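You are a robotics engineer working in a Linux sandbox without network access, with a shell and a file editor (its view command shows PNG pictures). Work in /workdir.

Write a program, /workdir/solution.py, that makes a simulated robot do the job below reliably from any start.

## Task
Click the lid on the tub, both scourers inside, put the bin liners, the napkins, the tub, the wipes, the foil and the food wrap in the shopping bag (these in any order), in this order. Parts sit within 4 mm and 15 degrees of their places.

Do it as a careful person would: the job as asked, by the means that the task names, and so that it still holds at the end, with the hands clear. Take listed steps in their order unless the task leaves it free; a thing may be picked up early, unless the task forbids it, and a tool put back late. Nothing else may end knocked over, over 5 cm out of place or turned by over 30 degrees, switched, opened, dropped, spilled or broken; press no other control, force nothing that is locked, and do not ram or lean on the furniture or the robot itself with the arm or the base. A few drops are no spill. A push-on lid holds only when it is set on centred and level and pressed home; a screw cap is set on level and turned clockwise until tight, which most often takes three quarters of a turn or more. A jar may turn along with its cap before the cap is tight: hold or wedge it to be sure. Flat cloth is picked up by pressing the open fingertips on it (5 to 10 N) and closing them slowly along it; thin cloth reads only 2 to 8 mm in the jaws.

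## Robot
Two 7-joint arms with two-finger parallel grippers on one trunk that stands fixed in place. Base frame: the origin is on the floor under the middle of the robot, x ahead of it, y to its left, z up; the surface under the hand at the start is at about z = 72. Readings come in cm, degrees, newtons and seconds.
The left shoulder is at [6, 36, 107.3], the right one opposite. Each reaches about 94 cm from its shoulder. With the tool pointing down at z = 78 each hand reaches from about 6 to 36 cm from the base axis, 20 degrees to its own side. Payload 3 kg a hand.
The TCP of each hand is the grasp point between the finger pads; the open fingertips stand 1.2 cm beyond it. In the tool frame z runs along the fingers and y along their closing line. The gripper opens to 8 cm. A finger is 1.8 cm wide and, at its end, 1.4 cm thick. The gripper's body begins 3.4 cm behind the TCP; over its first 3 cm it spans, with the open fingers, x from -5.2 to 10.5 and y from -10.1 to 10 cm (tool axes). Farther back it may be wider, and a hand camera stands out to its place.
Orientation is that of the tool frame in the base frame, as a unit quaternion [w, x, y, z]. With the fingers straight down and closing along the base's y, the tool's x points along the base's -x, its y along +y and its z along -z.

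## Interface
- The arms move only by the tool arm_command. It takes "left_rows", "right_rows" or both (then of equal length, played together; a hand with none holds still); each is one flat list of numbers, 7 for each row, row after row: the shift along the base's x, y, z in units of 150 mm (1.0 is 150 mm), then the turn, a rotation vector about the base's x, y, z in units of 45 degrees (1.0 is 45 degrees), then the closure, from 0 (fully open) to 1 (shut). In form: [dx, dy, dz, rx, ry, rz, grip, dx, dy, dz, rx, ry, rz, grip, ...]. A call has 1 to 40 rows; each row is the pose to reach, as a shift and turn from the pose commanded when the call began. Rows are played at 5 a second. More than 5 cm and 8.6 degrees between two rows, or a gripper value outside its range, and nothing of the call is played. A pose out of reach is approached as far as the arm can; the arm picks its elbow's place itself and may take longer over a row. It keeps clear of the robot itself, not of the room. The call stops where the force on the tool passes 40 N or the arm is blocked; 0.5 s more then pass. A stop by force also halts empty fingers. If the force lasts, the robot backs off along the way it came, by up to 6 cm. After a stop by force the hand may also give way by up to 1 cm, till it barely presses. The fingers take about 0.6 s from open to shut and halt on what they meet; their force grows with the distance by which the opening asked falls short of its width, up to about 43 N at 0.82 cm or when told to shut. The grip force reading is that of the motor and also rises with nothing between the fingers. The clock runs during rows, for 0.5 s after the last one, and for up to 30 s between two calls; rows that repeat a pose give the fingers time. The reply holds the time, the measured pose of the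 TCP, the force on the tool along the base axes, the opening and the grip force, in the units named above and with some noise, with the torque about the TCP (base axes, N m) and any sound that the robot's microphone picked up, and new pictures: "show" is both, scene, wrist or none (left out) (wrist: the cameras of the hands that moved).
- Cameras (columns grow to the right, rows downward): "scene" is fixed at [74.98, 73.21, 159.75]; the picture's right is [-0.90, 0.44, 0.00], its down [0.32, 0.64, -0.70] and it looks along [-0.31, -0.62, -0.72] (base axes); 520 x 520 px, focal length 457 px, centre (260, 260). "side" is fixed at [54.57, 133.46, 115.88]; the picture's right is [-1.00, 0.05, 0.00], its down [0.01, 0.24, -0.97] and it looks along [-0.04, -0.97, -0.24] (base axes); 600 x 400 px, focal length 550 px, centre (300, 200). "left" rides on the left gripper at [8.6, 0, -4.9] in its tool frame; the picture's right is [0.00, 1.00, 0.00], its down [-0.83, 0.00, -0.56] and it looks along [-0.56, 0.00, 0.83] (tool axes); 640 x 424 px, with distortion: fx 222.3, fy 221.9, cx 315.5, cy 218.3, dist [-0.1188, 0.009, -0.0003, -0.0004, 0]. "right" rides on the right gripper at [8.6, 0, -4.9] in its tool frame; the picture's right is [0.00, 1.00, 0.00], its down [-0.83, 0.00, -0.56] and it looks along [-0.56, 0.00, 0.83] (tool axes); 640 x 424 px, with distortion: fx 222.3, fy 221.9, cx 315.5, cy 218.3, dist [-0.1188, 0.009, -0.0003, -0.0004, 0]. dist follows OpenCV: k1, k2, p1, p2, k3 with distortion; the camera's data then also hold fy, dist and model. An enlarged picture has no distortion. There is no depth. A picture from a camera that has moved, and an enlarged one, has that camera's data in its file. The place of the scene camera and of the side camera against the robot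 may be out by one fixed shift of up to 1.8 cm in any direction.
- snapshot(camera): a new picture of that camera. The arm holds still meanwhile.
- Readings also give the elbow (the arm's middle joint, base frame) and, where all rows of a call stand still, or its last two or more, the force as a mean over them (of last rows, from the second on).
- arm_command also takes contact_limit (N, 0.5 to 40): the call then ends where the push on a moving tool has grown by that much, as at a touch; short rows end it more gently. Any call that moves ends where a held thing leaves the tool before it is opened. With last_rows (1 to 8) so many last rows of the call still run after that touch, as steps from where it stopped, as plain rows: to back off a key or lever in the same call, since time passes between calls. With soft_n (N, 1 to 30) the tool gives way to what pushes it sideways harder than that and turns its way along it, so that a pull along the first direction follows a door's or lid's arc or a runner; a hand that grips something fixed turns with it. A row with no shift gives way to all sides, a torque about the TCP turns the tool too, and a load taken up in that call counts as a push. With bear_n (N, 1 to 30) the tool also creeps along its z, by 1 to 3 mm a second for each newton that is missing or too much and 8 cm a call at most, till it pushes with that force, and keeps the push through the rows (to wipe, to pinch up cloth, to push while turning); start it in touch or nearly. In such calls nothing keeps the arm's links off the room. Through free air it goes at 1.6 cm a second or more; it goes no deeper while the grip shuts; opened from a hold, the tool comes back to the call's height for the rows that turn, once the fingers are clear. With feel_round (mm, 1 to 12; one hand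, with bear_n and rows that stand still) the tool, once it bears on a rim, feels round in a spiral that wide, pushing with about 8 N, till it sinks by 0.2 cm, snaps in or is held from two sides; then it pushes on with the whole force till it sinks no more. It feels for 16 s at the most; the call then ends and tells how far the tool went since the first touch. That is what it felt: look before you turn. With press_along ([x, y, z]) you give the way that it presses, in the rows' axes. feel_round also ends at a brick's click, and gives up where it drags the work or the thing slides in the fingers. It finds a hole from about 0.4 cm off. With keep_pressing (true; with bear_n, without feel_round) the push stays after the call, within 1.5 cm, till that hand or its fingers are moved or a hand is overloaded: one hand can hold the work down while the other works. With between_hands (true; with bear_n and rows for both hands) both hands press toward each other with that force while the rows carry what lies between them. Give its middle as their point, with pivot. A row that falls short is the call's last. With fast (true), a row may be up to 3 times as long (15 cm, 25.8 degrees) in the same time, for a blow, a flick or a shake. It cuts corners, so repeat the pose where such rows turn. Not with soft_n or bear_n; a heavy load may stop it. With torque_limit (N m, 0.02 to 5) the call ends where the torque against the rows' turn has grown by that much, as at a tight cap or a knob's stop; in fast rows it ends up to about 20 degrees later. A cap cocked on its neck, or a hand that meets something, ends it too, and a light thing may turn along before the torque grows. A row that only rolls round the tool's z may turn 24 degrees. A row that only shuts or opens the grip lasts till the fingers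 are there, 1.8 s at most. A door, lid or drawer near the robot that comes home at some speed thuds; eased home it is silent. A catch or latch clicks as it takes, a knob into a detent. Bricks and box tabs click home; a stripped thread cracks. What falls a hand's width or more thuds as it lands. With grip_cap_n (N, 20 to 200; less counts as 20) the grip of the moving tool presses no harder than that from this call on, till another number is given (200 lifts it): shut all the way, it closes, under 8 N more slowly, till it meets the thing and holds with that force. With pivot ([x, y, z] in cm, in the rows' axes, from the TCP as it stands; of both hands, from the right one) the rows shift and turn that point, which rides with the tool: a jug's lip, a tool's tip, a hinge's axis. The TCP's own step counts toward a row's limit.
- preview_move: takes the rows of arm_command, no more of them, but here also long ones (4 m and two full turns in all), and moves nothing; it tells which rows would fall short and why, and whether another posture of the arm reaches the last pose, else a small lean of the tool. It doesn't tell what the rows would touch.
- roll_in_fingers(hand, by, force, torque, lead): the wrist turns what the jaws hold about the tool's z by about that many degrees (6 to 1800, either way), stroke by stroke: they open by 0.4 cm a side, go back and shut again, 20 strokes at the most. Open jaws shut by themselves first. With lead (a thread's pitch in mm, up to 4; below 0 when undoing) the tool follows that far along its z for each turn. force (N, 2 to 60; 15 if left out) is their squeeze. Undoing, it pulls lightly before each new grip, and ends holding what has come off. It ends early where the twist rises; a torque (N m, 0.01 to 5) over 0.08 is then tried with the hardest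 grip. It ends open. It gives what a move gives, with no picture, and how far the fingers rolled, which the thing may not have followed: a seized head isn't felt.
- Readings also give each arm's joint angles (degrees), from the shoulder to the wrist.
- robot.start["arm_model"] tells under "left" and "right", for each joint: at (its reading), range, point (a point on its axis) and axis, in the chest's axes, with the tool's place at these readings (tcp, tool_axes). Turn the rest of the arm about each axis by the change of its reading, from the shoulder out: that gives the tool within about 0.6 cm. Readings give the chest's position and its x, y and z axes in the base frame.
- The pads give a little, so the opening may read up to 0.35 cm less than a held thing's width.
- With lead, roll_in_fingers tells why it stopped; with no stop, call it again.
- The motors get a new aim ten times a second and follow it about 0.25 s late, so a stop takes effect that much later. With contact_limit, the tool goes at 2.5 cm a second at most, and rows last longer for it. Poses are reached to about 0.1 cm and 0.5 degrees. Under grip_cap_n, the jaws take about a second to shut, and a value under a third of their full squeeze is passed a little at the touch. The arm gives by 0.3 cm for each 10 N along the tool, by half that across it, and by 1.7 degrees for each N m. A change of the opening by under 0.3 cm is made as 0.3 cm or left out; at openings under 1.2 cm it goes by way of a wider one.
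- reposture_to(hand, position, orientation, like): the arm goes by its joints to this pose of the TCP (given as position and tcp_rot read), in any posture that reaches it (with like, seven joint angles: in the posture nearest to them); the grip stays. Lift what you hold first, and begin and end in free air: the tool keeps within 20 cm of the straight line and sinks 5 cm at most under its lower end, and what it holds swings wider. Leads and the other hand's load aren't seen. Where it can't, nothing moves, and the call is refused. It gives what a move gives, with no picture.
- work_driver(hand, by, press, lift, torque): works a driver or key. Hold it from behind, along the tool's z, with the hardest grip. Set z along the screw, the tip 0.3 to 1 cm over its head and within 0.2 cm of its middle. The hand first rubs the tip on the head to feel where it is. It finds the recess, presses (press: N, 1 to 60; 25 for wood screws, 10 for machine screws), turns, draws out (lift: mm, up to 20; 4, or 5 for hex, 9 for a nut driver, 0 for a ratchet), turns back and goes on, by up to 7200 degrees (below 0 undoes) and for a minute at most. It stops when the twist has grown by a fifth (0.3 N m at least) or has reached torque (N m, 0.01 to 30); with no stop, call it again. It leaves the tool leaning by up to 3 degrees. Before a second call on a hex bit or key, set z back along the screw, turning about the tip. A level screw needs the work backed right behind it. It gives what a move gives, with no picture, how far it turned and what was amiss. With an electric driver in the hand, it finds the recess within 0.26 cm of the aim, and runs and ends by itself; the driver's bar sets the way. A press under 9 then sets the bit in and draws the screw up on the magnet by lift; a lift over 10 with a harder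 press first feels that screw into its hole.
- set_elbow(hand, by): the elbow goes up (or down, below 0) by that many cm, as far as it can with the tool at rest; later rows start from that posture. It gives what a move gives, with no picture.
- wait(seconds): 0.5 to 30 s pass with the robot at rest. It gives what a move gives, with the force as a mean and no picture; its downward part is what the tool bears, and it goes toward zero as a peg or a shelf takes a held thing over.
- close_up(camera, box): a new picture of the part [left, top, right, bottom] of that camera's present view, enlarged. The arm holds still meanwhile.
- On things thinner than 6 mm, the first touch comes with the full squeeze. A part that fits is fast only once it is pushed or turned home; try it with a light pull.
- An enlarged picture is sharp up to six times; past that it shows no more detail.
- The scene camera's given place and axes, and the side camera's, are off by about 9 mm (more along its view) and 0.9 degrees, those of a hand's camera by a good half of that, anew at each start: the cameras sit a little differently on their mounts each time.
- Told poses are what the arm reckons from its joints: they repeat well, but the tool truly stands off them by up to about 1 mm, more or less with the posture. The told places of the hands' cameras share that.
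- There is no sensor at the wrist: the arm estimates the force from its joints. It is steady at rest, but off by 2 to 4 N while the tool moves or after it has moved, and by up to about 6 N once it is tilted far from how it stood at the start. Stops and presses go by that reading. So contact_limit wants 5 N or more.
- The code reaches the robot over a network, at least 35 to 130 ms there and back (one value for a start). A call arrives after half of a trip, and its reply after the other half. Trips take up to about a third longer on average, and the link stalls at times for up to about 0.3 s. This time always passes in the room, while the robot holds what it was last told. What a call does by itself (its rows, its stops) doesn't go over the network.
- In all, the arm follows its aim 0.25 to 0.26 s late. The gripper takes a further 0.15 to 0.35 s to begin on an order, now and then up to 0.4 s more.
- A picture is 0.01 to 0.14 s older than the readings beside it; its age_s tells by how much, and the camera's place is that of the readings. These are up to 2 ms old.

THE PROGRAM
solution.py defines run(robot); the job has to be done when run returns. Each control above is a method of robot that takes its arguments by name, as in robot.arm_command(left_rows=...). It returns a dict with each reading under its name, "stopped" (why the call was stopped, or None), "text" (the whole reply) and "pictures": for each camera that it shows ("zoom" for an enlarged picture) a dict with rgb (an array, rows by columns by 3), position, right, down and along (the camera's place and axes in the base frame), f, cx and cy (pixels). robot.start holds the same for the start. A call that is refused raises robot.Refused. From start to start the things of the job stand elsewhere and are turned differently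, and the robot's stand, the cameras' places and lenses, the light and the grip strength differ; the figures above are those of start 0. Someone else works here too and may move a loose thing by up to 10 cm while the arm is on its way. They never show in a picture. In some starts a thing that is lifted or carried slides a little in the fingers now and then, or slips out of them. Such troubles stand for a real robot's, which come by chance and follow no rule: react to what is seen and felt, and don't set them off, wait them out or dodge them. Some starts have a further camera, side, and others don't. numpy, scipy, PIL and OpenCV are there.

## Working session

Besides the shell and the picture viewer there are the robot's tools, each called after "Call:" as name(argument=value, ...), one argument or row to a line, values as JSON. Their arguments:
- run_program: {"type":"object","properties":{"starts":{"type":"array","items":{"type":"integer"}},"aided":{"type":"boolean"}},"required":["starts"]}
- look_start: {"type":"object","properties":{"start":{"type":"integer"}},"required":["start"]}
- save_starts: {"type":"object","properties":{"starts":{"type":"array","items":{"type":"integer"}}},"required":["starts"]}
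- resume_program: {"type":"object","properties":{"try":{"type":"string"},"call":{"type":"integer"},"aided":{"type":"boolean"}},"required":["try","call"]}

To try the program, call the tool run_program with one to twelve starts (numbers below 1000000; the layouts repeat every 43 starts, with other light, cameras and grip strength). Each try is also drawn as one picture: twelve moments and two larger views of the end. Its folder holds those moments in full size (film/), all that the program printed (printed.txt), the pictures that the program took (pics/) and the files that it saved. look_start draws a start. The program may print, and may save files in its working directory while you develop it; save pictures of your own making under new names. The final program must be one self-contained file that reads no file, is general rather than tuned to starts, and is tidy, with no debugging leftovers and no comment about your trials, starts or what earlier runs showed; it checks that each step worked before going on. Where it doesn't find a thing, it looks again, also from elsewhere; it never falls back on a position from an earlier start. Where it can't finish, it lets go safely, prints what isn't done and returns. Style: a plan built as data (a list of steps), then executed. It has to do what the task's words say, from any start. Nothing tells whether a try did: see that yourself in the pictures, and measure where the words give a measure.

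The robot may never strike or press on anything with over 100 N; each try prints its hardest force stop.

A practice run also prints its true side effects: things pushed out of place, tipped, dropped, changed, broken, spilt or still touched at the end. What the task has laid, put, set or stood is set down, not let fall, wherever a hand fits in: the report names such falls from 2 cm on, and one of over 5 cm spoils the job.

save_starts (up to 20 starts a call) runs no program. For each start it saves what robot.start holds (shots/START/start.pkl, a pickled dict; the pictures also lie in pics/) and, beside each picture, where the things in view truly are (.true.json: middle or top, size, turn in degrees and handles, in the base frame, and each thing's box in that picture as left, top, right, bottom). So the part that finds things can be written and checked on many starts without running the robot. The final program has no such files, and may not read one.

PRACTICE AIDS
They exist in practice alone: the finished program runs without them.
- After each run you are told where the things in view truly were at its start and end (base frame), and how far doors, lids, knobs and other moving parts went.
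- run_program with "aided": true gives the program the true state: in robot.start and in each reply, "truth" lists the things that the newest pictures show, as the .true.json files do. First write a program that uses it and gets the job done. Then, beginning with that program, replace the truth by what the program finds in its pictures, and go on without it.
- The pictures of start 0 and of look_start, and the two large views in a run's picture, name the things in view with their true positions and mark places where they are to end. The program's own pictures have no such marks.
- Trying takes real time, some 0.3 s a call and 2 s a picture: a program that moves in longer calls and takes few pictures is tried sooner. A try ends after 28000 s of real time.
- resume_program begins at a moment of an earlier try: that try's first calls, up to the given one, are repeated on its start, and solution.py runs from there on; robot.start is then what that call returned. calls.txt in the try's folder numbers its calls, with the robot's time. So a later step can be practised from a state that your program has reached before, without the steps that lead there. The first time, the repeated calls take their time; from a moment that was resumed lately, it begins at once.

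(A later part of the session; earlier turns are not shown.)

```bash
cd /workdir; cat src/d_arms.py; cat src/f_job.py
```

```text
# --------------------------------------------------------------------------- moving

GRIP_FORCE = 20
TOUCH_FORCE = 8
PARKED = {'left': Pose(vec(32, 48, 134), 0.0), 'right': Pose(vec(32, -48, 134), 0.0)}


class Arms:
    """Turns poses into rows and keeps the latest readings."""

    def __init__(self, robot):
        self.robot = robot
        self.closure = dict.fromkeys(SHOULDERS, 0.0)
        self.working = None     # the hand in use
        self.way = None         # the way that it has come down
        self.pose = {}
        self.sounds = []
        self.read(robot.start)

    def read(self, reply):
        self.reply = reply
        for line in reply['text'].splitlines():
            if line.startswith('heard'):
                self.sounds += re.findall('snap|pop', line)
        for hand in SHOULDERS:
            w, x, y, z = reply[hand + '_tcp_rot']
            turn = Rotation.from_quat([x, y, z, w]) * Rotation.from_matrix(FINGERS_DOWN.T)
            yaw, roll, pitch = turn.as_euler('ZXY', degrees=True)
            self.pose[hand] = Pose(vec(*reply[hand + '_position']), yaw, pitch, roll).wound(hand)

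    def width(self, hand):
        return self.reply[hand + '_grip_width']

    def rows(self, hand, poses):
        start = self.pose[hand]
        rows, last = [], np.zeros(3)
        for pose in poses:
            turn = Rotation.from_matrix(pose.axes @ start.axes.T).as_rotvec(degrees=True)
            if np.linalg.norm(turn - last) > 180:
                turn -= 360 * unit(turn)
            rows += [*(pose.at - start.at) / 15, *turn / 45, self.closure[hand]]
            last = turn
        return {hand + '_rows': [float(value) for value in rows]}

    def can_follow(self, hand, poses):
        """Whether that arm can go through the poses; the other is parked if it is in the way."""
        path, last = [], self.pose[hand]
        for pose in poses:
            path += between(last, pose, np.inf, 70.0)
            last = pose
        try:
            verdict = self.robot.preview_move(**self.rows(hand, path))['text']
        except self.robot.Refused:
            return False
        if 'other arm' in verdict and hand != self.working:
            self.use(hand)
            return self.can_follow(hand, poses)
        return 'fall short' not in verdict

    def play(self, hand, poses, **options):
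        """Play one row for each pose; returns why the arm stopped early, or None."""
        while poses:
            reach = [abs(pose.yaw - self.pose[hand].yaw) < 150 for pose in poses[:40]] + [False]
            batch = max(1, reach.index(False))
            self.read(self.robot.arm_command(**self.rows(hand, poses[:batch]), **options))
            if self.reply['stopped']:
                return self.reply['stopped']
            poses = poses[batch:]
        return None

    def move(self, hand, *poses, step=4.5, **options):
        """Go through the poses, easing into each; returns why the arm stopped early, or None."""
        path, last = [], self.pose[hand]
        for pose in poses:
            distance, turn = last.away_from(pose)
            needed = max(distance / step, turn / 7.0)
            if distance < 0.03 and turn < 0.2:
                continue
            for rows in count(1):
                pace = np.minimum(1.0, 0.5 * np.minimum(np.arange(rows) + 1, rows - np.arange(rows)))
                if pace.sum() >= needed:
                    break
            path += [last.towards(pose, t) for t in pace.cumsum() / pace.sum()]
            last = pose
        return self.play(hand, path, **options)

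    def go(self, hand, *poses, step=4.5):
        """Move through free air."""
        stopped = self.move(hand, *poses, step=step)
        if stopped:
            raise Setback(f'the {hand} hand stopped: {stopped}')

    def feel(self, hand, pose, step=0.35, force=TOUCH_FORCE):
        """Move slowly till the pose or a touch; returns how far short of the pose the hand is."""
        self.move(hand, pose, step=step, contact_limit=force)
        return self.pose[hand].away_from(pose)[0]

    def open(self, hand, opening):
        closure = float(np.clip(1 - opening / MAX_OPENING, 0, 1))
        if abs(closure - self.closure[hand]) > 0.02:
            self.closure[hand] = closure
            self.play(hand, [self.pose[hand]] * 2, grip_cap_n=GRIP_FORCE)

    def shut(self, hand):
        self.closure[hand] = 1.0
        self.play(hand, [self.pose[hand]] * 4, grip_cap_n=GRIP_FORCE)
        return self.width(hand)

    def leave(self):
        """Bring the working hand back up to the travel height, the way it came down."""
        hand = self.working
        if hand and self.pose[hand].at[2] < TRAVEL_Z - 1:
            pose = self.pose[hand]
            ahead = self.way.poses[-2::-1] if self.way else [pose.level_with(TRAVEL_Z)]
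            self.go(hand, *[p for p in ahead if p.at[2] > pose.at[2] + 0.2], step=3.5)
        self.way = None

    def use(self, hand):
        """Make way for that hand by parking the other."""
        if hand != self.working:
            self.leave()
            other = 'left' if hand == 'right' else 'right'
            self.go(other, PARKED[other])
            self.working = hand

    def travel(self, hand, pose):
        self.use(hand)
        self.leave()
        self.go(hand, pose)


# --------------------------------------------------------------------------- the job

TRIES = 3
LID_LEAD = 0.35


class Job:
    def __init__(self, robot):
        self.world = World()
        self.arms = Arms(robot)
        self.planner = Planner(self.world, self.arms)
        self.eyes = Eyes(robot, self.world, self.arms)
        self.load = None        # what it holds

    # ---- getting about

    def approach(self, choose):
        """Go to the way that choose(last choice) gives, looking and choosing anew until it holds."""
        arms, way, looked = self.arms, None, False
        for _ in range(8):
            way = choose(way)
            if way is None:
                return None
            hand, here = way.hand, arms.pose[way.hand]
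            lookout = way.high if way.goal and way.goal.in_bag else way.hover
            if looked and hand == arms.working and here.is_near(lookout, 2.0, 10):
                arms.go(hand, lookout)
                arms.way = way
                return way
            if looked and hand == arms.working and here.is_near(way.high, 6.0, 20):
                arms.go(hand, way.high, way.hover)
                arms.way = way
            elif (hand == arms.working and arms.way and lookout is way.hover
                  and self.planner.is_clear(hand, here, way.hover, self.load)):
                arms.go(hand, way.hover)
                arms.way = way
            else:
                arms.travel(hand, way.high)
                if not self.load:
                    arms.open(hand, MAX_OPENING)
            self.eyes.observe(hand, self.load)
            looked = True
        raise Setback('the place keeps changing')

    # ---- finding things

    def look_at(self, target, height, avoid=()):
        """Look down at a point from somewhere new; returns where the camera was."""
        self.arms.leave()
        view = self.planner.viewpoint(target, height, avoid)
        if view is None:
            return None
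        self.arms.travel(*view)
        return self.eyes.observe(view[0], self.load)

    def survey(self):
        self.eyes.first_look()
        for side in (1, -1):
            self.look_at(self.world.bag.outer([8, 33 * side, -9]), 45)

    def find(self, name):
        if name not in self.world.loose:
            raise Setback(f'the {name} cannot be found')
        return self.world.loose[name]

    # ---- taking and setting down

    def take(self, name, goals, limit=np.inf):
        """Take the thing in a grip that also serves one of the goals(); False if there is none."""
        def choose(last):
            self.find(name)
            return self.planner.transfer(name, goals(), limit, last)

        way = self.approach(choose)
        if way is None:
            return False
        hand, solid, squeeze = way.hand, self.world.loose[name], KINDS[name].squeeze
        self.descend(way, name)
        if squeeze:
            self.arms.open(hand, solid.size[1] - squeeze)
        elif abs(self.arms.shut(hand) - solid.size[1] + 0.2) > 0.8:
            self.arms.open(hand, way.opening)
            raise Setback(f'the fingers missed the {name}')
        tilt = KINDS[name].tilt * (-1 if way.grip.pitch > 0 else 1)
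        self.load = Load(name, self.world.loose.pop(name), way.tilted(tilt).grip, self.arms.width(hand))
        way = self.arms.way = way.tilted(tilt)
        self.arms.go(hand, way.end.raised(0.8), way.near, way.hover, step=2.0)
        return True

    def descend(self, way, name):
        """Lower the open fingers round the thing."""
        self.arms.open(way.hand, way.opening)
        self.arms.go(way.hand, way.near, step=2.5)
        if self.arms.feel(way.hand, way.end) > 0.35:
            raise Setback(f'the fingers met something over the {name}')

    def bring(self, goals):
        """Carry the load to just over one of the goals(); returns the way, or None."""
        hand = self.arms.working

        def choose(_):
            if self.arms.width(hand) < self.load.width - 1.5:
                raise Setback(f'the {self.load.name} slipped out')
            return self.planner.placement(self.load.name, hand, self.load.grip, goals())

        way = self.approach(choose)
        if way:
            self.arms.go(hand, way.hover, way.near, way.end.shifted(1.2 * UP), step=2.5)
        return way

    def release(self, way):
        """Let go and draw back; returns where the thing was left."""
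        solid = self.load.grip.held(self.load.solid, self.arms.pose[way.hand])
        self.arms.open(way.hand, way.opening)
        self.load = None
        self.arms.go(way.hand, way.near, step=1.5)
        self.arms.go(way.hand, way.hover, step=2.5)
        return solid

    def set_down(self, goals):
        """Set the load down at one of the goals(); False if the hand can reach none."""
        name = self.load.name
        way = self.bring(goals)
        if way is None:
            return False
        dip = self.load.solid.size[0] / 2 * np.sin(np.radians(KINDS[name].tilt))
        self.arms.feel(way.hand, way.end.shifted((0.05 + dip) * UP), step=0.25)
        solid = self.release(way).shifted(-dip * UP)
        if way.goal.in_bag:
            self.world.pack(name, solid)
            self.arms.leave()
        else:
            self.world.loose[name] = replace(solid, centre=way.goal.solid.centre)
        self.eyes.observe(way.hand)
        return True

    def put_aside(self, hands=tuple(SHOULDERS)):
        load = self.load
        here = load.grip.held(load.solid, self.arms.pose[self.arms.working])
        spots = self.planner.free_spots(load.name, here, hands)
        if not self.set_down(lambda: spots):
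            raise Setback(f'there is no free place for the {load.name}')

    def make_handy(self, name, hands):
        """Move the thing to where one of the hands has free access: carry it, or else push it."""
        spots = self.planner.free_spots(name, self.find(name), hands)
        plan = None if self.take(name, lambda: spots, limit=12.0) else self.planner.shove(name)
        if plan is None:
            if not self.load and not self.take(name, lambda: spots):
                raise Setback(f'no hand can get at the {name}')
            if not self.set_down(lambda: spots):
                self.put_aside()
            return
        way, push = plan
        self.arms.travel(way.hand, way.high)
        self.arms.open(way.hand, way.opening)
        self.arms.way = way
        self.arms.go(way.hand, way.hover, way.near, step=2.5)
        if self.arms.feel(way.hand, way.end) < 0.8:
            self.arms.feel(way.hand, way.end.shifted(push), step=0.5, force=10)
            self.world.loose[name] = self.world.loose[name].shifted(push)
            self.arms.go(way.hand, self.arms.pose[way.hand].shifted(6 * UP - 0.5 * unit(push)), step=2.0)
            self.arms.way = None
        self.arms.leave()
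        self.eyes.observe(way.hand)

    def fetch(self, name, goals):
        """Get the thing into a hand that can take it to one of the goals()."""
        for _ in range(4):
            if self.load or self.take(name, goals, limit=7.0):
                return
            grip = Grip(0.0, self.find(name).size[2] / 2 - KINDS[name].depth, 0.0)
            able = [hand for hand in SHOULDERS
                    if next(self.planner.ways_to_put(name, hand, grip, goals()), None)] or list(SHOULDERS)
            if any(self.planner.is_handy(name, self.find(name), hand) for hand in able):
                break
            self.make_handy(name, able)
        if not self.take(name, goals):
            raise Setback(f'no hand can take the {name} to its place')

    # ---- the steps of the plan

    def make_room_for_tub(self):
        for _ in range(4):
            tub = self.find('tub')
            if any(self.planner.is_handy('tub', tub, hand) for hand in SHOULDERS):
                return
            self.make_handy('tub', tuple(SHOULDERS))
        raise Setback('the tub cannot be brought into the open')

    def seat_scourer(self, name):
        def pockets():
            tub = self.find('tub')
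            places = [tub.outer([end * POCKET_OFFSET, 0, 0]) for end in (1, -1)]
            taken = [tub.outer([end * POCKET_OFFSET, 0, 0]) for end in self.world.seated.values()]
            return [Goal(KINDS[name].at(x, y, tub.yaw, TABLE_Z + 0.9), beside=('tub',))
                    for x, y, z in places if all(np.linalg.norm(t - [x, y, z]) > 1 for t in taken)]

        if not self.load:
            self.make_room_for_tub()
        self.fetch(name, pockets)
        way = self.bring(pockets)
        if way is None:
            raise Setback('the tub is out of reach')
        self.arms.feel(way.hand, way.end, step=0.25)
        solid = self.release(way)
        self.world.seated[name] = np.sign(self.world.loose['tub'].inner(solid.centre)[0])
        self.eyes.observe(way.hand)

    def set_lid_on(self):
        """Lay the lid on the tub, a little off along it so that a known end sinks over the neck."""
        def seat():
            tub = self.find('tub')
            x, y, _ = tub.outer([LID_LEAD, 0, 0])
            return [Goal(KINDS['lid'].at(x, y, tub.yaw, tub.top), beside=('tub',))]

        if not self.load:
            self.make_room_for_tub()
        self.fetch('lid', seat)
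        way = self.bring(seat)
        if way is None:
            raise Setback('the tub is out of reach')
        self.arms.feel(way.hand, way.end.shifted(0.08 * UP), step=0.25)
        self.release(way)
        tub = self.world.loose.pop('tub')
        self.world.loose['closed tub'] = KINDS['closed tub'].at(*tub.centre[:2], tub.yaw)

    def click_lid(self):
        """Square the loose lid up with the jaws, slide it home along the tub and press it down."""
        def choose(_):
            return self.planner.first_followable(
                self.planner.ways_straight_down('closed tub', self.find('closed tub'), SHOULDERS, 2.3))

        arms = self.arms
        for direction in (-1, 1, -1):
            way = self.approach(choose)
            if way is None:
                raise Setback('the tub is out of reach')
            hand, tub = way.hand, self.world.loose['closed tub']
            self.descend(way, 'tub')
            arms.shut(hand)
            arms.open(hand, 6.6)
            upper = way.end.shifted(1.6 * UP)
            arms.go(hand, upper, step=1.0)
            arms.shut(hand)
            slide = direction * 0.9 * heading(tub.yaw)
            arms.go(hand, upper.shifted(slide + 0.05 * UP), step=0.25)
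            arms.open(hand, 6.6)
            top = way.end.shifted(slide).level_with(tub.top + FINGERTIP)
            arms.go(hand, top.shifted(1.5 * UP), step=1.5)
            arms.open(hand, 3.0)
            arms.go(hand, top.shifted(0.6 * UP), step=0.5)
            for force in (24, 36):
                if not self.is_latched():
                    arms.feel(hand, top.shifted(-1.5 * UP), step=0.12, force=force)
                    arms.go(hand, top.shifted(0.9 * UP), step=0.5)
            self.world.loose['closed tub'] = tub.shifted(slide)
            arms.go(hand, way.hover, step=2.5)
            arms.open(hand, MAX_OPENING)
            print('latched', direction, force, self.is_latched())
            if self.is_latched():
                self.eyes.observe(hand)
                return
        raise Setback('the lid does not click')

    def is_latched(self):
        return self.arms.sounds[-1:] == ['snap']

    def fold_handle_out(self):
        self.look_at(self.world.bag.centre, 45)
        plan = self.planner.handle_arc()
        if plan is None:
            raise Setback('no hand reaches the handle')
        hand, (above, pinch, *arc, clear) = plan
        self.arms.travel(hand, above)
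        self.arms.open(hand, 5.6)
        self.arms.go(hand, pinch, step=2.5)
        print('pinch', self.arms.shut(hand))
        self.arms.play(hand, [pose for a, b in zip([pinch] + arc, arc) for pose in between(a, b, 2.0, 7.0)])
        self.arms.open(hand, MAX_OPENING)
        self.arms.go(hand, clear, step=2.5)
        self.look_at(self.world.bag.centre, 45)

    def put_in_bag(self, name, slot):
        def places():
            solid = self.load.solid if self.load else self.find(name)
            return self.planner.bag_goals(solid, slot) or self.planner.bag_goals(solid, slot, anywhere=True)

        self.fetch(name, places)
        if not self.set_down(places):
            if not self.set_down(lambda: self.planner.bag_goals(self.load.solid, slot, anywhere=True)):
                raise Setback(f'there is no room for the {name} in the bag')

    def withdraw(self):
        self.arms.leave()
        if self.arms.working:
            self.arms.go(self.arms.working, PARKED[self.arms.working])

    # ---- carrying the plan out

    def recover(self):
        """After a setback: hold nothing, stand clear and know where things are."""
        hand = self.arms.working
        if self.load and self.arms.width(hand) > self.load.width - 1.5:
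            self.put_aside()
        elif self.load:
            self.load = None
            self.arms.open(hand, MAX_OPENING)
        self.arms.leave()
        self.eyes.observe(hand)
        for side in (1, -1):
            self.look_at(self.world.bag.outer([8, 33 * side, -9]), 45)

    def carry_out(self, step, arguments):
        for attempt in range(TRIES):
            try:
                if attempt:
                    self.recover()
                step(self, *arguments)
                return True
            except Setback as setback:
                print(f'Setback: {setback}')
        return False


@dataclass
class Load:
    """The thing in the working hand."""
    name: str
    solid: Solid
    grip: Grip
    width: float


# A slot is x, y and heading in the bag's frame, and the height of its layer. The hand is nearly
# as wide as the bag, so the things lie crosswise in three layers about the middle.
PLAN = [
    ('find the things', Job.survey),
    ('seat the first scourer', Job.seat_scourer, 'first scourer'),
    ('seat the second scourer', Job.seat_scourer, 'second scourer'),
    ('set the lid on the tub', Job.set_lid_on),
    ('click the lid home', Job.click_lid),
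    ('fold the handle out of the way', Job.fold_handle_out),
    ('bag the food wrap', Job.put_in_bag, 'food wrap', (0.5, -6.9, 39, 0.0)),
    ('bag the bin liners', Job.put_in_bag, 'bin liners', (-2.8, 8.0, 44, 0.0)),
    ('bag the foil', Job.put_in_bag, 'foil', (0.0, 0.8, 42, 0.0)),
    ('bag the tub', Job.put_in_bag, 'closed tub', (-3.0, -4.4, 157, 4.2)),
    ('bag the napkins', Job.put_in_bag, 'napkins', (4.1, 2.5, 0, 4.2)),
    ('bag the wipes', Job.put_in_bag, 'wipes', (0.2, -0.2, 48, 8.6)),
    ('withdraw the hands', Job.withdraw),
]


def run(robot):
    job = Job(robot)
    for index, (title, step, *arguments) in enumerate(PLAN):
        if not job.carry_out(step, arguments):
            print('Not done:', '; '.join(title for title, *_ in PLAN[index:]))
            return
```

```bash
cd /workdir; for f in dev/aided_eyes.py dev/build.sh dev/trace.py dev/mock.py dev/dbg.py dev/ed.py dev/m.py dev/xa.sh dev/x6.py dev/cam.py dev/truths.py; do echo "### $f"; cat $f; done; ls runs | tail -40
```

```text
### dev/aided_eyes.py


# ---- development only: eyes that use the truth
TRUE_NAMES = {'tub lid': 'lid'}
def true_solid(t, name):
    yaw = t.get('yaw', 0) + (90 if name in ('wipes', 'food wrap', 'bin liners') else 0)
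    k = KINDS[name]
    return Solid(vec(*t['centre']), yaw, vec(*k.size), k.roll)


class Eyes:
    def __init__(s, robot, world, arms):
        s.robot, s.world, s.arms = robot, world, arms

    def take(s, truth, load=None):
        w = s.world
        for t in truth:
            n = TRUE_NAMES.get(t['name'], t['name'])
            if n == 'shopping bag':
                c = np.array(t['corners'])
                if w.bag is None:
                    w.bag = BAG.at(t['centre'][0] - .7, t['centre'][1], 0.)
                    w.table = Solid(vec(w.bag.centre[0] + 10.8, w.bag.centre[1], 72), 0., vec(55, 120, 0))
                elif abs(t['centre'][1] - w.bag.centre[1]) > .3 or True:
                    pass
                continue
            if n == 'steel scourer':
                free = [k for k in SCOURERS if k not in w.seated and not (load and load.name == k)]
                if not free or t['centre'][2] > 73.9: continue
                d = [np.linalg.norm(w.loose[k].centre - t['centre']) if k in w.loose else 4. for k in free]
                n = free[int(np.argmin(d))]
            if n not in KINDS or (load and load.name == n) or n in w.packed: continue
            if 'closed tub' in w.loose or 'closed tub' in w.packed or (load and load.name == 'closed tub'):
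                if n == 'lid': continue
                if n == 'tub':
                    if 'closed tub' in w.loose:
                        w.loose['closed tub'] = KINDS['closed tub'].at(*t['centre'][:2], nearest_turn(t['yaw'], w.loose['closed tub'].yaw, 180))
                    continue
            if 'corners' in t:
                c = np.array(t['corners']); e = max([c[1] - c[0] + c[2] - c[3], c[2] - c[1] + c[3] - c[0]], key=np.linalg.norm)
                t = dict(t, yaw=bearing(e) - (90 if n in ('wipes', 'food wrap', 'bin liners') else 0))
            if n == 'bin liners' and n in w.loose and abs(nearest_turn(t['yaw'] + 90 - w.loose[n].yaw, 0, 180)) > 70: t = dict(t, yaw=t['yaw'] + 90)
            if 'yaw' not in t and n in w.loose: t = dict(t, yaw=w.loose[n].yaw - (90 if n in ('wipes', 'food wrap', 'bin liners') else 0))
            so = true_solid(t, n)
            if n in w.loose: so = replace(so, yaw=nearest_turn(so.yaw, w.loose[n].yaw, 180))
            w.loose[n] = KINDS[n].at(*so.centre[:2], so.yaw)

    def first_look(s):
        s.take(s.robot.start['truth'])

    def observe(s, hand, load=None):
        r = s.robot.snapshot(camera=hand)
        s.take(r['truth'], load)
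        return s.arms.pose[hand].at
### dev/build.sh
#!/bin/bash
# build.sh aided|trace|final
cd /workdir
case $1 in
 aided) cat src/[a-d]_*.py dev/aided_eyes.py src/f_*.py dev/trace.py > ${2:-solution.py};;
 trace) cat src/[a-f]_*.py dev/trace.py > ${2:-solution.py};;
 final) cat src/[a-f]_*.py > ${2:-solution.py};;
esac
### dev/trace.py


# ---- development only: log of calls, pictures and beliefs
import pickle as _pickle, time as _time
class _Spy:
    def __init__(s, robot):
        s._r = robot; s.start = robot.start; s.Refused = robot.Refused; s.n = 0; s.shots = []; s.log = open('log.txt', 'w'); s.t = 0; s.job = None
    def __getattr__(s, name):
        f = getattr(s._r, name)
        def call(**k):
            s.n += 1
            try: r = f(**k)
            except s.Refused as e:
                s.say('REFUSED', name, e); raise
            s.t = r.get('time', s.t)
            if name == 'arm_command':
                h = 'left' if 'left_rows' in k else 'right'
                extra = [x[:160] for x in r['text'].split('\n') if not x.startswith(('left_', 'right_', 'time', 'chest', 'truth', 'stops so', 'left joints', 'right joints')) and 'joints allow' not in x]
                s.say(h[0], len(k[h + '_rows']) // 7, r[h + '_position'], 'F', r[h + '_contact_force'], 'w', r[h + '_grip_width'], 'ff', r[h + '_finger_force'], {a: b for a, b in k.items() if 'rows' not in a and 'cap' not in a} or '', *extra)
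            elif name == 'preview_move':
                if 'fall short' in r['text']: s.say('preview', r['text'][:300].replace('\n', ' | '))
            elif name in ('snapshot', 'close_up'):
                j = s.job; h = k['camera']
                s.shots.append(dict(n=s.n, t=s.t, hand=h, truth=r.get('truth'), step=s.step, pose=dict(vars(j.arms.pose[h])), width=j.arms.width(h),
                    load=j.load and (j.load.name, dict(vars(j.load.grip))), seated=dict(j.world.seated), packed={n: dict(vars(j.world.from_bag(x))) for n, x in j.world.packed.items()},
                    loose={n: dict(vars(x)) for n, x in j.world.loose.items()}, bag=j.world.bag and dict(vars(j.world.bag)), cam={a: b for a, b in list(r['pictures'].values())[0].items() if a != 'rgb'}))
                _pickle.dump(s.shots, open('shots.pkl', 'wb'))
                s.say('shot', len(s.shots) - 1, h)
            return r
        return call
    def say(s, *a):
        print(f'#{s.n} t={s.t}', *a, file=s.log, flush=True)
_run, _carry, _print = run, Job.carry_out, print
def _carry_out(self, step, arguments):
    spy = self.arms.robot; spy.job = self; spy.step = step.__name__ + ' ' + str(arguments[:1]); spy.say('=====', spy.step)
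    return _carry(self, step, arguments)
Job.carry_out = _carry_out
def _wrap(cls, name, fmt):
    f = getattr(cls, name)
    def g(self, *a, **k):
        t = _time.process_time(); r = f(self, *a, **k); self.arms.robot.say(name, f'{_time.process_time() - t:.1f}s', fmt(a, r)); return r
    setattr(cls, name, g)
def _p(p): return f'{p.at.round(1)} y{p.yaw:.0f} p{p.pitch:.0f} r{p.roll:.0f}'
def _w(w): return w and f'{w.hand} c{w.cost:.1f} {_p(w.end)} o{w.opening:.1f} {w.grip and round(w.grip.along, 2)} step{(w.hover.at - w.end.at)[:2].round(1)}'
_wrap(Planner, 'transfer', lambda a, r: f'{a[0]} {_w(r)}')
_wrap(Planner, 'placement', lambda a, r: f'{a[0]} {_w(r)}')
_wrap(Planner, 'shove', lambda a, r: f'{a[0]} {r and _w(r[0])} {r and r[1].round(1)}')
_wrap(Planner, 'free_spots', lambda a, r: f'{a[0]} {a[2]} {len(r)}')
_wrap(Planner, 'handle_arc', lambda a, r: r and f'{r[0]} {_p(r[1][1])} {_p(r[1][-2])}')
_wrap(Planner, 'viewpoint', lambda a, r: r and f'{r[0]} {_p(r[1])}')
def run(robot):
    global print
    spy = _Spy(robot)
    def print(*a, **k):
        _print(*a, **k)
        if not k: spy.say('PRINT', *a)
    _run(spy)
    _print('end', spy.t)
### dev/mock.py
# kinematic stand-in: checks the planner's choices on the saved layouts
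import sys,os,pickle,importlib.util,numpy as np,time
sys.path.insert(0,'/workdir/dev')
from truths import truth
from scipy.spatial.transform import Rotation as Rot
os.system('/workdir/dev/build.sh aided /tmp/mock_sol.py')
sp=importlib.util.spec_from_file_location('ms','/tmp/mock_sol.py'); M=importlib.util.module_from_spec(sp); sys.modules['ms']=M; sp.loader.exec_module(M)
class R:
    class Refused(Exception): pass
    def __init__(s,n):
        s.start=pickle.load(open(f'/workdir/shots/{n}/start.pkl','rb')); s.start['truth']=truth(n); s.r={k:v for k,v in s.start.items() if k not in('pictures','truth')}; s.r['text']='heard: snap'
    def preview_move(s,**k): return dict(text='ok')
    def snapshot(s,camera): return dict(truth=[],pictures={'a':{}})
    def arm_command(s,**k):
        h='left' if 'left_rows' in k else 'right'; rows=np.reshape(k[h+'_rows'],(-1,7)); assert len(rows)<=40
        pp=np.vstack([[0]*3,rows[:,:3]*15]); assert np.linalg.norm(np.diff(pp,axis=0),axis=1).max()<5
        rr=Rot.from_rotvec(np.vstack([[0]*3,rows[:,3:6]*45]),degrees=True); assert np.degrees((rr[1:]*rr[:-1].inv()).magnitude()).max()<8.6
        r=dict(s.r); r[h+'_position']=list((np.array(r[h+'_position'])+pp[-1]).round(2)); w,x,y,z=r[h+'_tcp_rot']
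        x,y,z,w=(rr[-1]*Rot.from_quat([x,y,z,w])).as_quat(); r[h+'_tcp_rot']=[w,x,y,z]; r['time']=round(r['time']+.2*len(rows)+.6,1)
        if rows[-1,6]<1: r[h+'_grip_width']=8*(1-rows[-1,6])
        elif not s.spy.job.load:
            L=s.spy.job.world.loose.values(); t=min(L,key=lambda t:t.distance(r[h+'_position'])); r[h+'_grip_width']=t.size[1]-.1
        r[h+'_position']=[float(v) for v in r[h+'_position']]; s.r=r; return r
for n in map(int,sys.argv[1:]):
    os.makedirs(f'/tmp/mock/{n}',exist_ok=True); os.chdir(f'/tmp/mock/{n}')
    r=R(n); I=M._Spy.__init__
    def init(s,rb,I=I): I(s,rb); rb.spy=s
    M._Spy.__init__=init; t=time.time(); print('--- start',n); M.run(r); M._Spy.__init__=I; print('cpu',round(time.time()-t,1))
### dev/dbg.py
import sys,os,pickle,importlib.util,numpy as np
sys.path.insert(0,'/workdir/dev')
from truths import truth
os.system('/workdir/dev/build.sh aided /tmp/mock_sol.py')
sp=importlib.util.spec_from_file_location('ms','/tmp/mock_sol.py'); M=importlib.util.module_from_spec(sp); sys.modules['ms']=M; sp.loader.exec_module(M)
from ms import *
def job(n):
    class R:
        def say(s,*a): pass
    r=R(); r.start=pickle.load(open(f'/workdir/shots/{n}/start.pkl','rb')); r.start['truth']=truth(n); j=Job(r); j.eyes.first_look(); return j
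### dev/ed.py
def sub(p,a,b,new):
    s=open(p).read(); i=s.index(a); j=s.index(b,i) if b else len(s); open(p,'w').write(s[:i]+new+s[j:])
def rep(p,a,b):
    s=open(p).read(); assert a in s,(p,a); open(p,'w').write(s.replace(a,b))
G,W,P,A,E,J=['/workdir/src/'+n+'.py' for n in('a_geometry','b_world','c_planner','d_arms','e_eyes','f_job')]
### dev/m.py
import cv2,numpy as np,sys
# m.py out ncols scale files...
out=sys.argv[1]; n=int(sys.argv[2]); sc=float(sys.argv[3])
ims=[cv2.imread(f) for f in sys.argv[4:]]
H=max(i.shape[0] for i in ims); W=max(i.shape[1] for i in ims)
L=[]
for f,i in zip(sys.argv[4:],ims):
    c=np.zeros((H,W,3),np.uint8); c[:i.shape[0],:i.shape[1]]=i
    c=cv2.resize(c,None,fx=sc,fy=sc,interpolation=cv2.INTER_AREA if sc<1 else cv2.INTER_CUBIC)
    cv2.putText(c,f.split('/')[-1][:-4],(3,14),0,0.5,(0,255,255),1); L.append(c)
while len(L)%n: L.append(L[0]*0)
cv2.imwrite(out,np.vstack([np.hstack(L[i:i+n]) for i in range(0,len(L),n)]))
### dev/xa.sh
#!/bin/bash
cd /workdir; dev/build.sh aided; python3 - "$1" "$2" <<'P' >> solution.py
import sys; print(open(sys.argv[1]).read().replace('VAR',sys.argv[2]))
P
### dev/x6.py

def x_cycles(self,n=10):
    A=self.arms; rb=A.robot; h=A.working
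    for i in range(n):
        T={t['name']:t for t in rb.snapshot(camera=h)['truth']}; c=T['tub']['centre']
        e=Pose(vec(c[0],c[1],75.5),nearest_turn(T['tub']['yaw'],A.pose[h].yaw,180))
        A.go(h,e.shifted(3*UP),e,step=1.5); A.shut(h)
        for k,r in enumerate((e.shifted(3.6*UP),e.shifted(7.2*UP),e.shifted(vec(-4,3,9)),e.shifted(3*UP),e.shifted(.15*UP))):
            st=A.move(h,r,step=2)
            if 'pop' in A.sounds or st: print('POP',i,k,st and st[:60]); return
        A.open(h,8); A.go(h,e.shifted(4*UP))
    print('no pop')
def x_tilts(self,n=12,tilt=16):
    A=self.arms; rb=A.robot; h=A.working; e0=None
    for i in range(n):
        T={t['name']:t for t in rb.snapshot(camera=h)['truth']}; c=T['tub']['centre']
        if c[2]>73.3: print('STUCK',i); return
        e=Pose(vec(c[0],c[1],75.6),nearest_turn(T['tub']['yaw'],A.pose[h].yaw,180)); e0=e0 or e
        A.go(h,e.shifted(3*UP),e,step=1.5); A.shut(h); s=tilt*(-1)**i; t=replace(e,pitch=s); t0=replace(e0,pitch=s)
        dip=5.4*np.sin(np.radians(tilt))+.1
        st=A.play(h,[e.shifted(.7*UP),e.towards(t,.5).shifted(2*UP),t.shifted(3.5*UP),t.shifted(5*UP)])
        if 'pop' in A.sounds or st: print('POP liftoff',i,st and st[:60]); return
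        for k,r in enumerate((t.shifted(7.2*UP),t.shifted(vec(-4,3,9)),t0.shifted(3*UP),t0.shifted(dip*UP))):
            st=A.move(h,r,step=2)
            if 'pop' in A.sounds or st: print('POP',i,k,st and st[:60]); return
        A.open(h,7); A.go(h,e0.shifted(5*UP)); A.open(h,8)
        if 'pop' in A.sounds: print('POP release',i); return
    print('no pop')
def x_gentle(self):
    A=self.arms; rb=A.robot
    def seat():
        tub=self.find('tub'); return [Goal(KINDS['lid'].at(*tub.centre[:2],tub.yaw,TABLE_Z+LID_SEAT),beside=('tub',))]
    self.make_room_for_tub(); self.fetch('lid',seat); way=self.bring(seat); h=way.hand
    A.go(h,way.end.shifted(.8*UP),step=.5); A.closure[h]=1.; A.play(h,[A.pose[h]]*3,grip_cap_n=45)
    for i in range(22):
        A.read(rb.arm_command(**{h+'_rows':[0,0,-.1/15,0,0,0,1.]*2}))
        if A.sounds or A.reply[h+'_contact_force'][2]>36 or A.reply['stopped']: break
    print('gentle',A.sounds,A.reply[h+'_contact_force']); A.open(h,8); A.go(h,way.hover); self.load=None
PLAN[0]=('s',lambda s:s.eyes.first_look())
TRIES=1
VAR
### dev/cam.py
import json,numpy as np,cv2
def load(f):
    d=json.load(open(f+'.json')); d['rgb']=cv2.imread(f+'.png')[...,::-1].copy(); return d
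def ray(d,u,v):
    x=np.array([[[(u-d['cx'])/d['f'],(v-d['cy'])/d.get('fy',d['f'])]]],float)
    if 'dist' in d: x=cv2.undistortPointsIter(x,np.eye(3),np.array(d['dist'],float),None,None,(3,50,1e-9))
    x=x.ravel(); r=np.array(d['right'])*x[0]+np.array(d['down'])*x[1]+np.array(d['along'])
    return np.array(d['position']),r/np.linalg.norm(r)
def atz(d,u,v,z):
    o,r=ray(d,u,v); return (o+r*(z-o[2])/r[2]).round(2)
def tri(*a):
    A=np.zeros((3,3));b=np.zeros(3)
    for d,u,v in a:
        o,r=ray(d,u,v); M=np.eye(3)-np.outer(r,r); A+=M;b+=M@o
    return np.linalg.solve(A,b).round(2)
### dev/truths.py
import json,glob,pickle,os
import numpy as np
def truth(s):
    T={}
    for c in ['scene','left','right','side']:
        try: d=json.load(open(f'/workdir/shots/{s}/pics/000_{c}.true.json'))
        except: continue
        for t in d['things']:
            k=t['name']+(str(t['centre']) if 'scour' in t['name'] else '')
            T[k]=t
    return list(T.values())
if __name__=='__main__':
  for s in range(30):
    T=truth(s)
    st=pickle.load(open(f'shots/{s}/start.pkl','rb'))
    b=[t for t in T if t['name']=='shopping bag'][0]
    o=np.array(b['centre'][:2])-[2.4,-4]
    print(s,'side' in st['pictures'],o.round(1),b['centre'][2],b['top_z'],' '.join(f"{t['name'][:5].strip() if t['name']!='tub lid' else 'lid'}({t['centre'][0]-o[0]:.0f},{t['centre'][1]-o[1]:.0f},{t['yaw']:.0f})" for t in sorted(T,key=lambda t:t['name']) if 'yaw' in t), len(T), set((t['name'],tuple(t['size'])) for t in T if 'size' in t)-set((t['name'],tuple(t['size'])) for t in truth(0) if 'size' in t))
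014_start14
014_start17
014_start2
014_start4
014_start8
014_start9
015_start6
016_start8
017_start8
018_start8
019_start8
020_start8
021_start8
022_start8
023_start8
024_start8
025_start8
026_start8
027_start8
028_start8
029_start1
029_start11
029_start12
029_start2
029_start5
029_start8
030_start8
031_start8
032_start8
033_start1
033_start2
033_start8
034_start8
035_start8
036_start8
037_start8
038_start1
038_start2
038_start3
038_start8
```

```bash
cd /workdir; cat runs/029_start11/printed.txt | tail -20; tail -80 runs/029_start11/log.txt | cut -c1-260
```

```text
latched -1 36 True
pinch 0.87
end 424.6
#244 t=322.4 r 17 [57.83, -39.49, 98.02] F [3.2, -0.2, 1.1] w 6.5 ff 0.2 
#245 t=323.8 r 2 [57.81, -39.52, 98.03] F [3.3, -0.1, 1.1] w 8.0 ff 0.0  heard: thud
#246 t=323.8 shot 31 right
#248 t=323.8 transfer 0.6s napkins right c5.5 [ 57.8 -31.5  74.8] y-96 p50 r0 o6.5 3.0 step[ 0. -8.]
#249 t=326.5 r 6 [57.85, -39.42, 81.91] F [3.3, -1.0, 1.1] w 8.0 ff 0.1 
#250 t=326.5 shot 32 right
#252 t=326.5 transfer 0.3s napkins right c5.4 [ 57.8 -31.5  74.8] y-96 p50 r0 o6.5 3.0 step[ 0. -8.]
#253 t=328.0 r 1 [57.77, -39.49, 82.09] F [3.3, -0.2, 0.9] w 8.0 ff 0.0 
#254 t=329.6 r 2 [57.76, -39.48, 82.08] F [4.1, -0.3, 1.4] w 6.5 ff 0.1 
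#255 t=331.2 r 5 [57.73, -31.49, 78.38] F [3.5, -0.9, 1.4] w 6.5 ff 0.1 
#256 t=334.3 r 12 [57.83, -31.5, 74.82] F [2.8, -1.0, 0.9] w 6.5 ff 0.1 {'contact_limit': 8}
#257 t=335.9 r 2 [57.83, -31.49, 74.83] F [3.3, -0.7, 1.8] w 4.52 ff 2.7 
#258 t=338.5 r 10 [57.79, -39.48, 81.97] F [3.1, -1.4, 0.6] w 4.52 ff 2.6 
#259 t=338.5 placement 0.1s napkins right c0.4 [ 67.  -31.   74.8] y-90 p50 r0 o8.0 3.0 step[0. 0.]
#260 t=340.2 r 4 [66.98, -30.97, 81.97] F [3.1, -0.4, 1.8] w 4.52 ff 2.2 
#261 t=340.2 shot 33 right
#262 t=340.2 placement 0.1s napkins right c0.4 [ 67.  -31.   74.8] y-90 p50 r0 o8.0 3.0 step[0. 0.]
#263 t=341.4 r 1 [66.99, -31.0, 82.03] F [3.9, -0.7, 0.2] w 4.52 ff 2.5 
#264 t=343.2 r 6 [67.06, -31.06, 76.19] F [1.2, -1.0, 6.0] w 4.49 ff 2.3 
#265 t=345.2 r 7 [67.0, -31.04, 74.82] F [2.7, -1.2, 5.1] w 4.44 ff 1.6 {'contact_limit': 8}
#266 t=347.2 r 2 [67.0, -31.05, 74.87] F [4.0, -0.7, 2.5] w 8.0 ff 0.1 
#267 t=348.6 r 4 [66.94, -30.91, 78.21] F [2.7, -1.0, -0.2] w 8.0 ff 0.2 
#268 t=349.8 r 3 [67.03, -31.04, 82.06] F [3.2, -0.8, 0.0] w 8.0 ff 0.1 
#269 t=349.8 shot 34 right
#271 t=349.8 transfer 0.8s napkins right c1.4 [ 67.  -28.   74.8] y90 p0 r0 o8.0 0.0 step[0. 0.]
#272 t=352.8 r 6 [66.94, -30.96, 97.91] F [3.6, -0.3, 0.5] w 8.0 ff 0.1 
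#273 t=358.0 r 23 [67.1, -28.48, 98.02] F [0.0, 1.0, 0.5] w 8.0 ff 0.1 
#274 t=359.6 r 5 [66.93, -28.04, 98.03] F [0.4, 1.0, 0.0] w 8.0 ff 0.1 
#275 t=359.6 shot 35 right
#277 t=359.6 transfer 0.0s napkins right c1.1 [ 67.  -28.   74.8] y90 p0 r0 o8.0 0.0 step[0. 0.]
#278 t=361.8 r 6 [67.04, -28.06, 81.92] F [0.9, 0.1, 0.3] w 8.0 ff 0.0 
#279 t=361.8 shot 36 right
#281 t=361.8 transfer 0.0s napkins right c1.0 [ 67.  -28.   74.8] y90 p0 r0 o8.0 0.0 step[0. 0.]
#282 t=363.1 r 1 [66.98, -27.89, 82.05] F [1.1, 0.2, -1.0] w 8.0 ff 0.0 
#283 t=364.3 r 3 [66.93, -28.01, 78.36] F [1.0, 0.4, 0.7] w 8.0 ff 0.0 
#284 t=367.3 r 12 [67.01, -28.05, 74.97] F [-1.2, 0.3, 3.8] w 8.0 ff 0.0 {'contact_limit': 8}
#285 t=369.3 r 2 [66.99, -27.98, 74.96] F [-2.5, 0.6, 5.2] w 4.41 ff 1.9 
#286 t=371.3 r 7 [67.08, -28.0, 81.89] F [2.1, 1.1, -1.0] w 4.35 ff 0.0 
#287 t=371.3 placement 0.0s napkins right c0.8 [ 45.8 -11.5  79.3] y0 p0 r0 o6.3 0.0 step[-1.2 -0.8]
#288 t=373.2 r 6 [67.01, -28.07, 98.0] F [-0.1, -0.1, 0.4] w 4.35 ff 0.0 
#289 t=376.6 r 14 [44.56, -12.21, 98.01] F [2.0, -1.4, -0.4] w 4.35 ff 0.1 
#290 t=376.6 shot 37 right
#291 t=376.6 placement 0.0s napkins right c0.6 [ 45.8 -11.5  79.3] y0 p0 r0 o6.3 0.0 step[-1.2 -0.8]
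#292 t=377.7 r 1 [44.57, -12.25, 97.99] F [0.9, 0.6, -0.5] w 4.35 ff 0.0 
#293 t=380.5 r 11 [45.81, -11.48, 80.55] F [1.7, 0.9, -0.8] w 4.35 ff 0.1 
#294 t=382.3 r 6 [45.79, -11.5, 79.4] F [1.1, 0.4, 0.2] w 4.35 ff 0.0 {'contact_limit': 8}
#295 t=383.5 r 2 [45.79, -11.5, 79.4] F [1.2, 0.5, 0.2] w 6.26 ff 0.1 
#296 t=385.1 r 5 [45.77, -11.53, 84.61] F [0.5, 0.1, 0.8] w 6.26 ff 0.2 
#297 t=386.2 r 2 [44.58, -12.21, 85.6] F [1.6, -0.1, 0.1] w 6.26 ff 0.2 
#298 t=387.8 r 5 [44.6, -12.32, 98.04] F [0.8, 0.2, -0.1] w 6.26 ff 0.1 
#299 t=387.8 shot 38 right
#299 t=387.8 ===== put_in_bag ['wipes']
#301 t=387.8 transfer 1.6s wipes right c6.8 [ 69.9 -49.8  74.3] y45 p0 r0 o8.0 -1.2 step[0. 0.]
#302 t=392.7 r 12 [69.86, -49.75, 98.03] F [1.3, 1.0, 0.3] w 6.26 ff 0.2 
#303 t=394.1 r 2 [69.85, -49.79, 98.02] F [0.9, -0.1, 0.2] w 7.95 ff 0.1 
#304 t=394.1 shot 39 right
#306 t=394.1 transfer 0.0s wipes right c6.6 [ 69.9 -49.8  74.3] y45 p0 r0 o8.0 -1.2 step[0. 0.]
#307 t=396.3 r 6 [69.83, -49.75, 81.4] F [1.1, 0.9, 0.1] w 7.95 ff 0.1 
#308 t=396.3 shot 40 right
#310 t=396.3 transfer 0.0s wipes right c6.6 [ 69.9 -49.8  74.3] y45 p0 r0 o8.0 -1.2 step[0. 0.]
#311 t=397.5 r 1 [69.86, -49.9, 81.59] F [0.5, 0.5, 0.3] w 7.95 ff 0.1 
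#312 t=398.7 r 3 [69.96, -49.84, 77.92] F [1.1, 0.8, -0.3] w 7.95 ff 0.1 
#313 t=401.7 r 12 [69.86, -49.81, 74.28] F [0.9, 0.6, 0.4] w 7.95 ff 0.1 {'contact_limit': 8}
#314 t=403.9 r 2 [69.87, -49.81, 74.32] F [0.8, 0.3, 0.8] w 4.87 ff 3.9  stopped in row 2 (right hand): the held thing left the tool; the commanded pose is now the measured one
#315 t=405.9 r 7 [69.89, -49.82, 81.5] F [1.7, 0.9, -0.6] w 4.87 ff 4.2 
#316 t=405.9 placement 0.0s wipes right c0.7 [ 41.1 -15.1  83.3] y48 p0 r0 o6.6 -1.2 step[0. 0.]
#317 t=407.9 r 6 [69.83, -49.75, 97.96] F [0.4, 0.3, -0.9] w 4.87 ff 3.8 
#318 t=410.9 r 12 [41.15, -15.18, 98.01] F [0.5, 0.3, -1.3] w 4.87 ff 4.2 
#319 t=410.9 shot 41 right
#320 t=410.9 placement 0.0s wipes right c0.5 [ 41.1 -15.1  83.3] y48 p0 r0 o6.6 -1.2 step[0. 0.]
#321 t=411.9 r 1 [41.07, -15.11, 97.97] F [0.9, -0.5, -0.2] w 4.87 ff 3.8 
#322 t=414.2 r 8 [41.13, -15.06, 84.62] F [1.3, 1.3, 0.2] w 4.87 ff 3.8 
#323 t=416.2 r 6 [41.13, -15.1, 83.36] F [1.7, -0.3, -0.9] w 4.87 ff 3.7 {'contact_limit': 8}
#324 t=417.6 r 2 [41.12, -15.1, 83.36] F [1.0, 0.4, 0.3] w 6.55 ff 0.1 
#325 t=418.8 r 3 [41.08, -15.05, 85.36] F [0.5, -0.1, -0.7] w 6.55 ff 0.1 
#326 t=419.6 r 1 [41.07, -15.11, 86.34] F [0.9, 1.3, -0.4] w 6.55 ff 0.1 
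#327 t=421.2 r 5 [41.05, -15.13, 98.05] F [0.3, 0.0, -0.1] w 6.55 ff 0.0 
#328 t=421.2 shot 42 right
#328 t=421.2 ===== withdraw []
#329 t=424.6 r 13 [32.01, -47.97, 134.0] F [1.6, 0.2, 0.4] w 6.55 ff 0.1 
```

```bash
cd /workdir; grep -n "closed tub" runs/029_start11/log.txt | head -3;  awk 'NR>=175 && NR<=262' runs/029_start11/log.txt | cut -c1-230 | grep -n "" | sed -n '25,90p'
```

```text
204:#210 t=268.8 ===== put_in_bag ['closed tub']
205:#212 t=268.8 transfer 0.1s closed tub right c0.6 [36.3 16.5 75.5] y12 p0 r0 o8.0 0.0 step[0. 0.]
209:#217 t=272.6 transfer 0.0s closed tub right c0.6 [36.3 16.5 75.5] y12 p0 r0 o8.0 0.0 step[0. 0.]
25:#206 t=264.5 r 2 [41.66, -13.21, 75.65] F [0.7, 0.1, -0.4] w 4.9 ff 0.0 
26:#207 t=266.1 r 5 [41.66, -13.2, 81.58] F [1.1, 1.0, 0.5] w 4.9 ff 0.1 
27:#208 t=266.9 r 1 [41.76, -13.17, 82.74] F [1.3, 0.5, -0.9] w 4.9 ff 0.3 
28:#209 t=268.8 r 6 [41.66, -13.3, 98.0] F [1.0, 0.9, 0.0] w 4.9 ff 0.2 
29:#210 t=268.8 shot 26 right
30:#210 t=268.8 ===== put_in_bag ['closed tub']
31:#212 t=268.8 transfer 0.1s closed tub right c0.6 [36.3 16.5 75.5] y12 p0 r0 o8.0 0.0 step[0. 0.]
32:#213 t=271.4 r 8 [36.3, 16.59, 98.0] F [0.6, -0.6, -0.4] w 4.9 ff 0.0 
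33:#214 t=272.6 r 2 [36.3, 16.6, 97.98] F [1.1, 0.1, 0.3] w 8.0 ff 0.1 
34:#215 t=272.6 shot 27 right
35:#217 t=272.6 transfer 0.0s closed tub right c0.6 [36.3 16.5 75.5] y12 p0 r0 o8.0 0.0 step[0. 0.]
36:#218 t=274.8 r 6 [36.39, 16.47, 82.65] F [0.7, -0.7, 0.5] w 8.0 ff 0.0 
37:#219 t=274.8 shot 28 right
38:#221 t=274.8 transfer 0.0s closed tub right c0.5 [36.3 16.5 75.5] y12 p0 r0 o8.0 0.0 step[0. 0.]
39:#222 t=275.9 r 1 [36.3, 16.56, 82.7] F [1.5, -1.0, -0.5] w 8.0 ff 0.0 
40:#223 t=277.2 r 3 [36.22, 16.43, 79.19] F [0.8, -0.2, 0.2] w 8.0 ff 0.0 
41:#224 t=280.2 r 12 [36.28, 16.51, 75.48] F [0.9, 0.4, 0.3] w 8.0 ff 0.2 {'contact_limit': 8}
42:#225 t=282.6 r 4 [36.33, 16.47, 75.5] F [-0.1, -0.2, 0.8] w 5.8 ff 19.1 
43:#226 t=284.8 r 8 [36.23, 16.55, 82.67] F [0.7, -0.3, 0.0] w 5.8 ff 19.1  heard: pop
44:#227 t=284.8 placement 0.0s closed tub right c1.3 [ 38.7 -18.4  80. ] y164 p5 r0 o6.5 0.0 step[0.9 1.3]
45:#228 t=286.8 r 6 [36.37, 16.49, 98.04] F [1.7, 0.1, 0.4] w 5.8 ff 19.9 
46:#229 t=291.8 r 22 [39.53, -16.31, 97.89] F [1.6, 1.1, -0.5] w 5.8 ff 19.2 
47:#230 t=292.6 r 1 [39.59, -17.01, 98.02] F [1.0, 0.3, 0.0] w 5.8 ff 18.8 
48:#231 t=292.6 shot 29 right
49:#232 t=292.6 placement 0.0s closed tub right c1.0 [ 38.7 -18.4  80. ] y164 p5 r0 o6.5 0.0 step[0.9 1.3]
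50:#233 t=293.6 r 1 [39.62, -17.19, 98.04] F [0.9, 0.7, -0.6] w 5.8 ff 19.5 
51:#234 t=296.4 r 11 [38.7, -18.37, 81.21] F [1.2, 0.7, -0.5] w 5.8 ff 18.5 
52:#235 t=297.9 r 4 [38.68, -18.43, 80.62] F [1.3, 0.8, 0.3] w 5.8 ff 18.4 {'contact_limit': 8}
53:#236 t=299.1 r 2 [38.71, -18.41, 80.56] F [0.2, -0.8, 0.2] w 6.5 ff 0.0 
54:#237 t=300.1 r 2 [38.69, -18.39, 82.05] F [0.4, 0.5, -0.2] w 6.5 ff 0.0 
55:#238 t=301.1 r 2 [39.57, -17.1, 83.03] F [1.1, -0.1, -0.2] w 6.5 ff 0.1 
56:#239 t=302.9 r 6 [39.61, -17.09, 98.09] F [0.8, 0.4, -0.5] w 6.5 ff 0.1 
57:#240 t=302.9 shot 30 right
58:#240 t=302.9 ===== put_in_bag ['napkins']
59:#240 t=302.9 transfer 0.6s napkins None
60:#240 t=302.9 free_spots 4.3s napkins ['left', 'right'] 80
61:#242 t=302.9 transfer 5.1s napkins right c6.6 [ 57.8 -31.5  74.8] y-96 p50 r0 o6.5 3.0 step[ 0. -8.]
62:#243 t=318.4 r 22 [49.87, -29.73, 97.96] F [-1.6, 1.5, 2.3] w 6.5 ff 0.1 
63:#244 t=322.4 r 17 [57.83, -39.49, 98.02] F [3.2, -0.2, 1.1] w 6.5 ff 0.2 
64:#245 t=323.8 r 2 [57.81, -39.52, 98.03] F [3.3, -0.1, 1.1] w 8.0 ff 0.0  heard: thud
65:#246 t=323.8 shot 31 right
66:#248 t=323.8 transfer 0.6s napkins right c5.5 [ 57.8 -31.5  74.8] y-96 p50 r0 o6.5 3.0 step[ 0. -8.]
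67:#249 t=326.5 r 6 [57.85, -39.42, 81.91] F [3.3, -1.0, 1.1] w 8.0 ff 0.1 
68:#250 t=326.5 shot 32 right
69:#252 t=326.5 transfer 0.3s napkins right c5.4 [ 57.8 -31.5  74.8] y-96 p50 r0 o6.5 3.0 step[ 0. -8.]
70:#253 t=328.0 r 1 [57.77, -39.49, 82.09] F [3.3, -0.2, 0.9] w 8.0 ff 0.0 
71:#254 t=329.6 r 2 [57.76, -39.48, 82.08] F [4.1, -0.3, 1.4] w 6.5 ff 0.1 
72:#255 t=331.2 r 5 [57.73, -31.49, 78.38] F [3.5, -0.9, 1.4] w 6.5 ff 0.1 
73:#256 t=334.3 r 12 [57.83, -31.5, 74.82] F [2.8, -1.0, 0.9] w 6.5 ff 0.1 {'contact_limit': 8}
74:#257 t=335.9 r 2 [57.83, -31.49, 74.83] F [3.3, -0.7, 1.8] w 4.52 ff 2.7 
75:#258 t=338.5 r 10 [57.79, -39.48, 81.97] F [3.1, -1.4, 0.6] w 4.52 ff 2.6 
76:#259 t=338.5 placement 0.1s napkins right c0.4 [ 67.  -31.   74.8] y-90 p50 r0 o8.0 3.0 step[0. 0.]
77:#260 t=340.2 r 4 [66.98, -30.97, 81.97] F [3.1, -0.4, 1.8] w 4.52 ff 2.2 
78:#261 t=340.2 shot 33 right
79:#262 t=340.2 placement 0.1s napkins right c0.4 [ 67.  -31.   74.8] y-90 p50 r0 o8.0 3.0 step[0. 0.]
80:#263 t=341.4 r 1 [66.99, -31.0, 82.03] F [3.9, -0.7, 0.2] w 4.52 ff 2.5 
81:#264 t=343.2 r 6 [67.06, -31.06, 76.19] F [1.2, -1.0, 6.0] w 4.49 ff 2.3 
82:#265 t=345.2 r 7 [67.0, -31.04, 74.82] F [2.7, -1.2, 5.1] w 4.44 ff 1.6 {'contact_limit': 8}
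83:#266 t=347.2 r 2 [67.0, -31.05, 74.87] F [4.0, -0.7, 2.5] w 8.0 ff 0.1 
84:#267 t=348.6 r 4 [66.94, -30.91, 78.21] F [2.7, -1.0, -0.2] w 8.0 ff 0.2 
85:#268 t=349.8 r 3 [67.03, -31.04, 82.06] F [3.2, -0.8, 0.0] w 8.0 ff 0.1 
86:#269 t=349.8 shot 34 right
87:#271 t=349.8 transfer 0.8s napkins right c1.4 [ 67.  -28.   74.8] y90 p0 r0 o8.0 0.0 step[0. 0.]
88:#272 t=352.8 r 6 [66.94, -30.96, 97.91] F [3.6, -0.3, 0.5] w 8.0 ff 0.1 
```

```bash
cd /workdir; ls runs/029_start12/pics | head -8; ls runs/029_start12/pics/*.png | wc -l; python3 dev/m.py /tmp/a.png 3 0.8 $(ls runs/029_start12/pics/*.png | sed -n '2,13p')
```

```text
000_left.json
000_left.png
000_right.json
000_right.png
000_scene.json
000_scene.png
000_side.json
000_side.png
48
```

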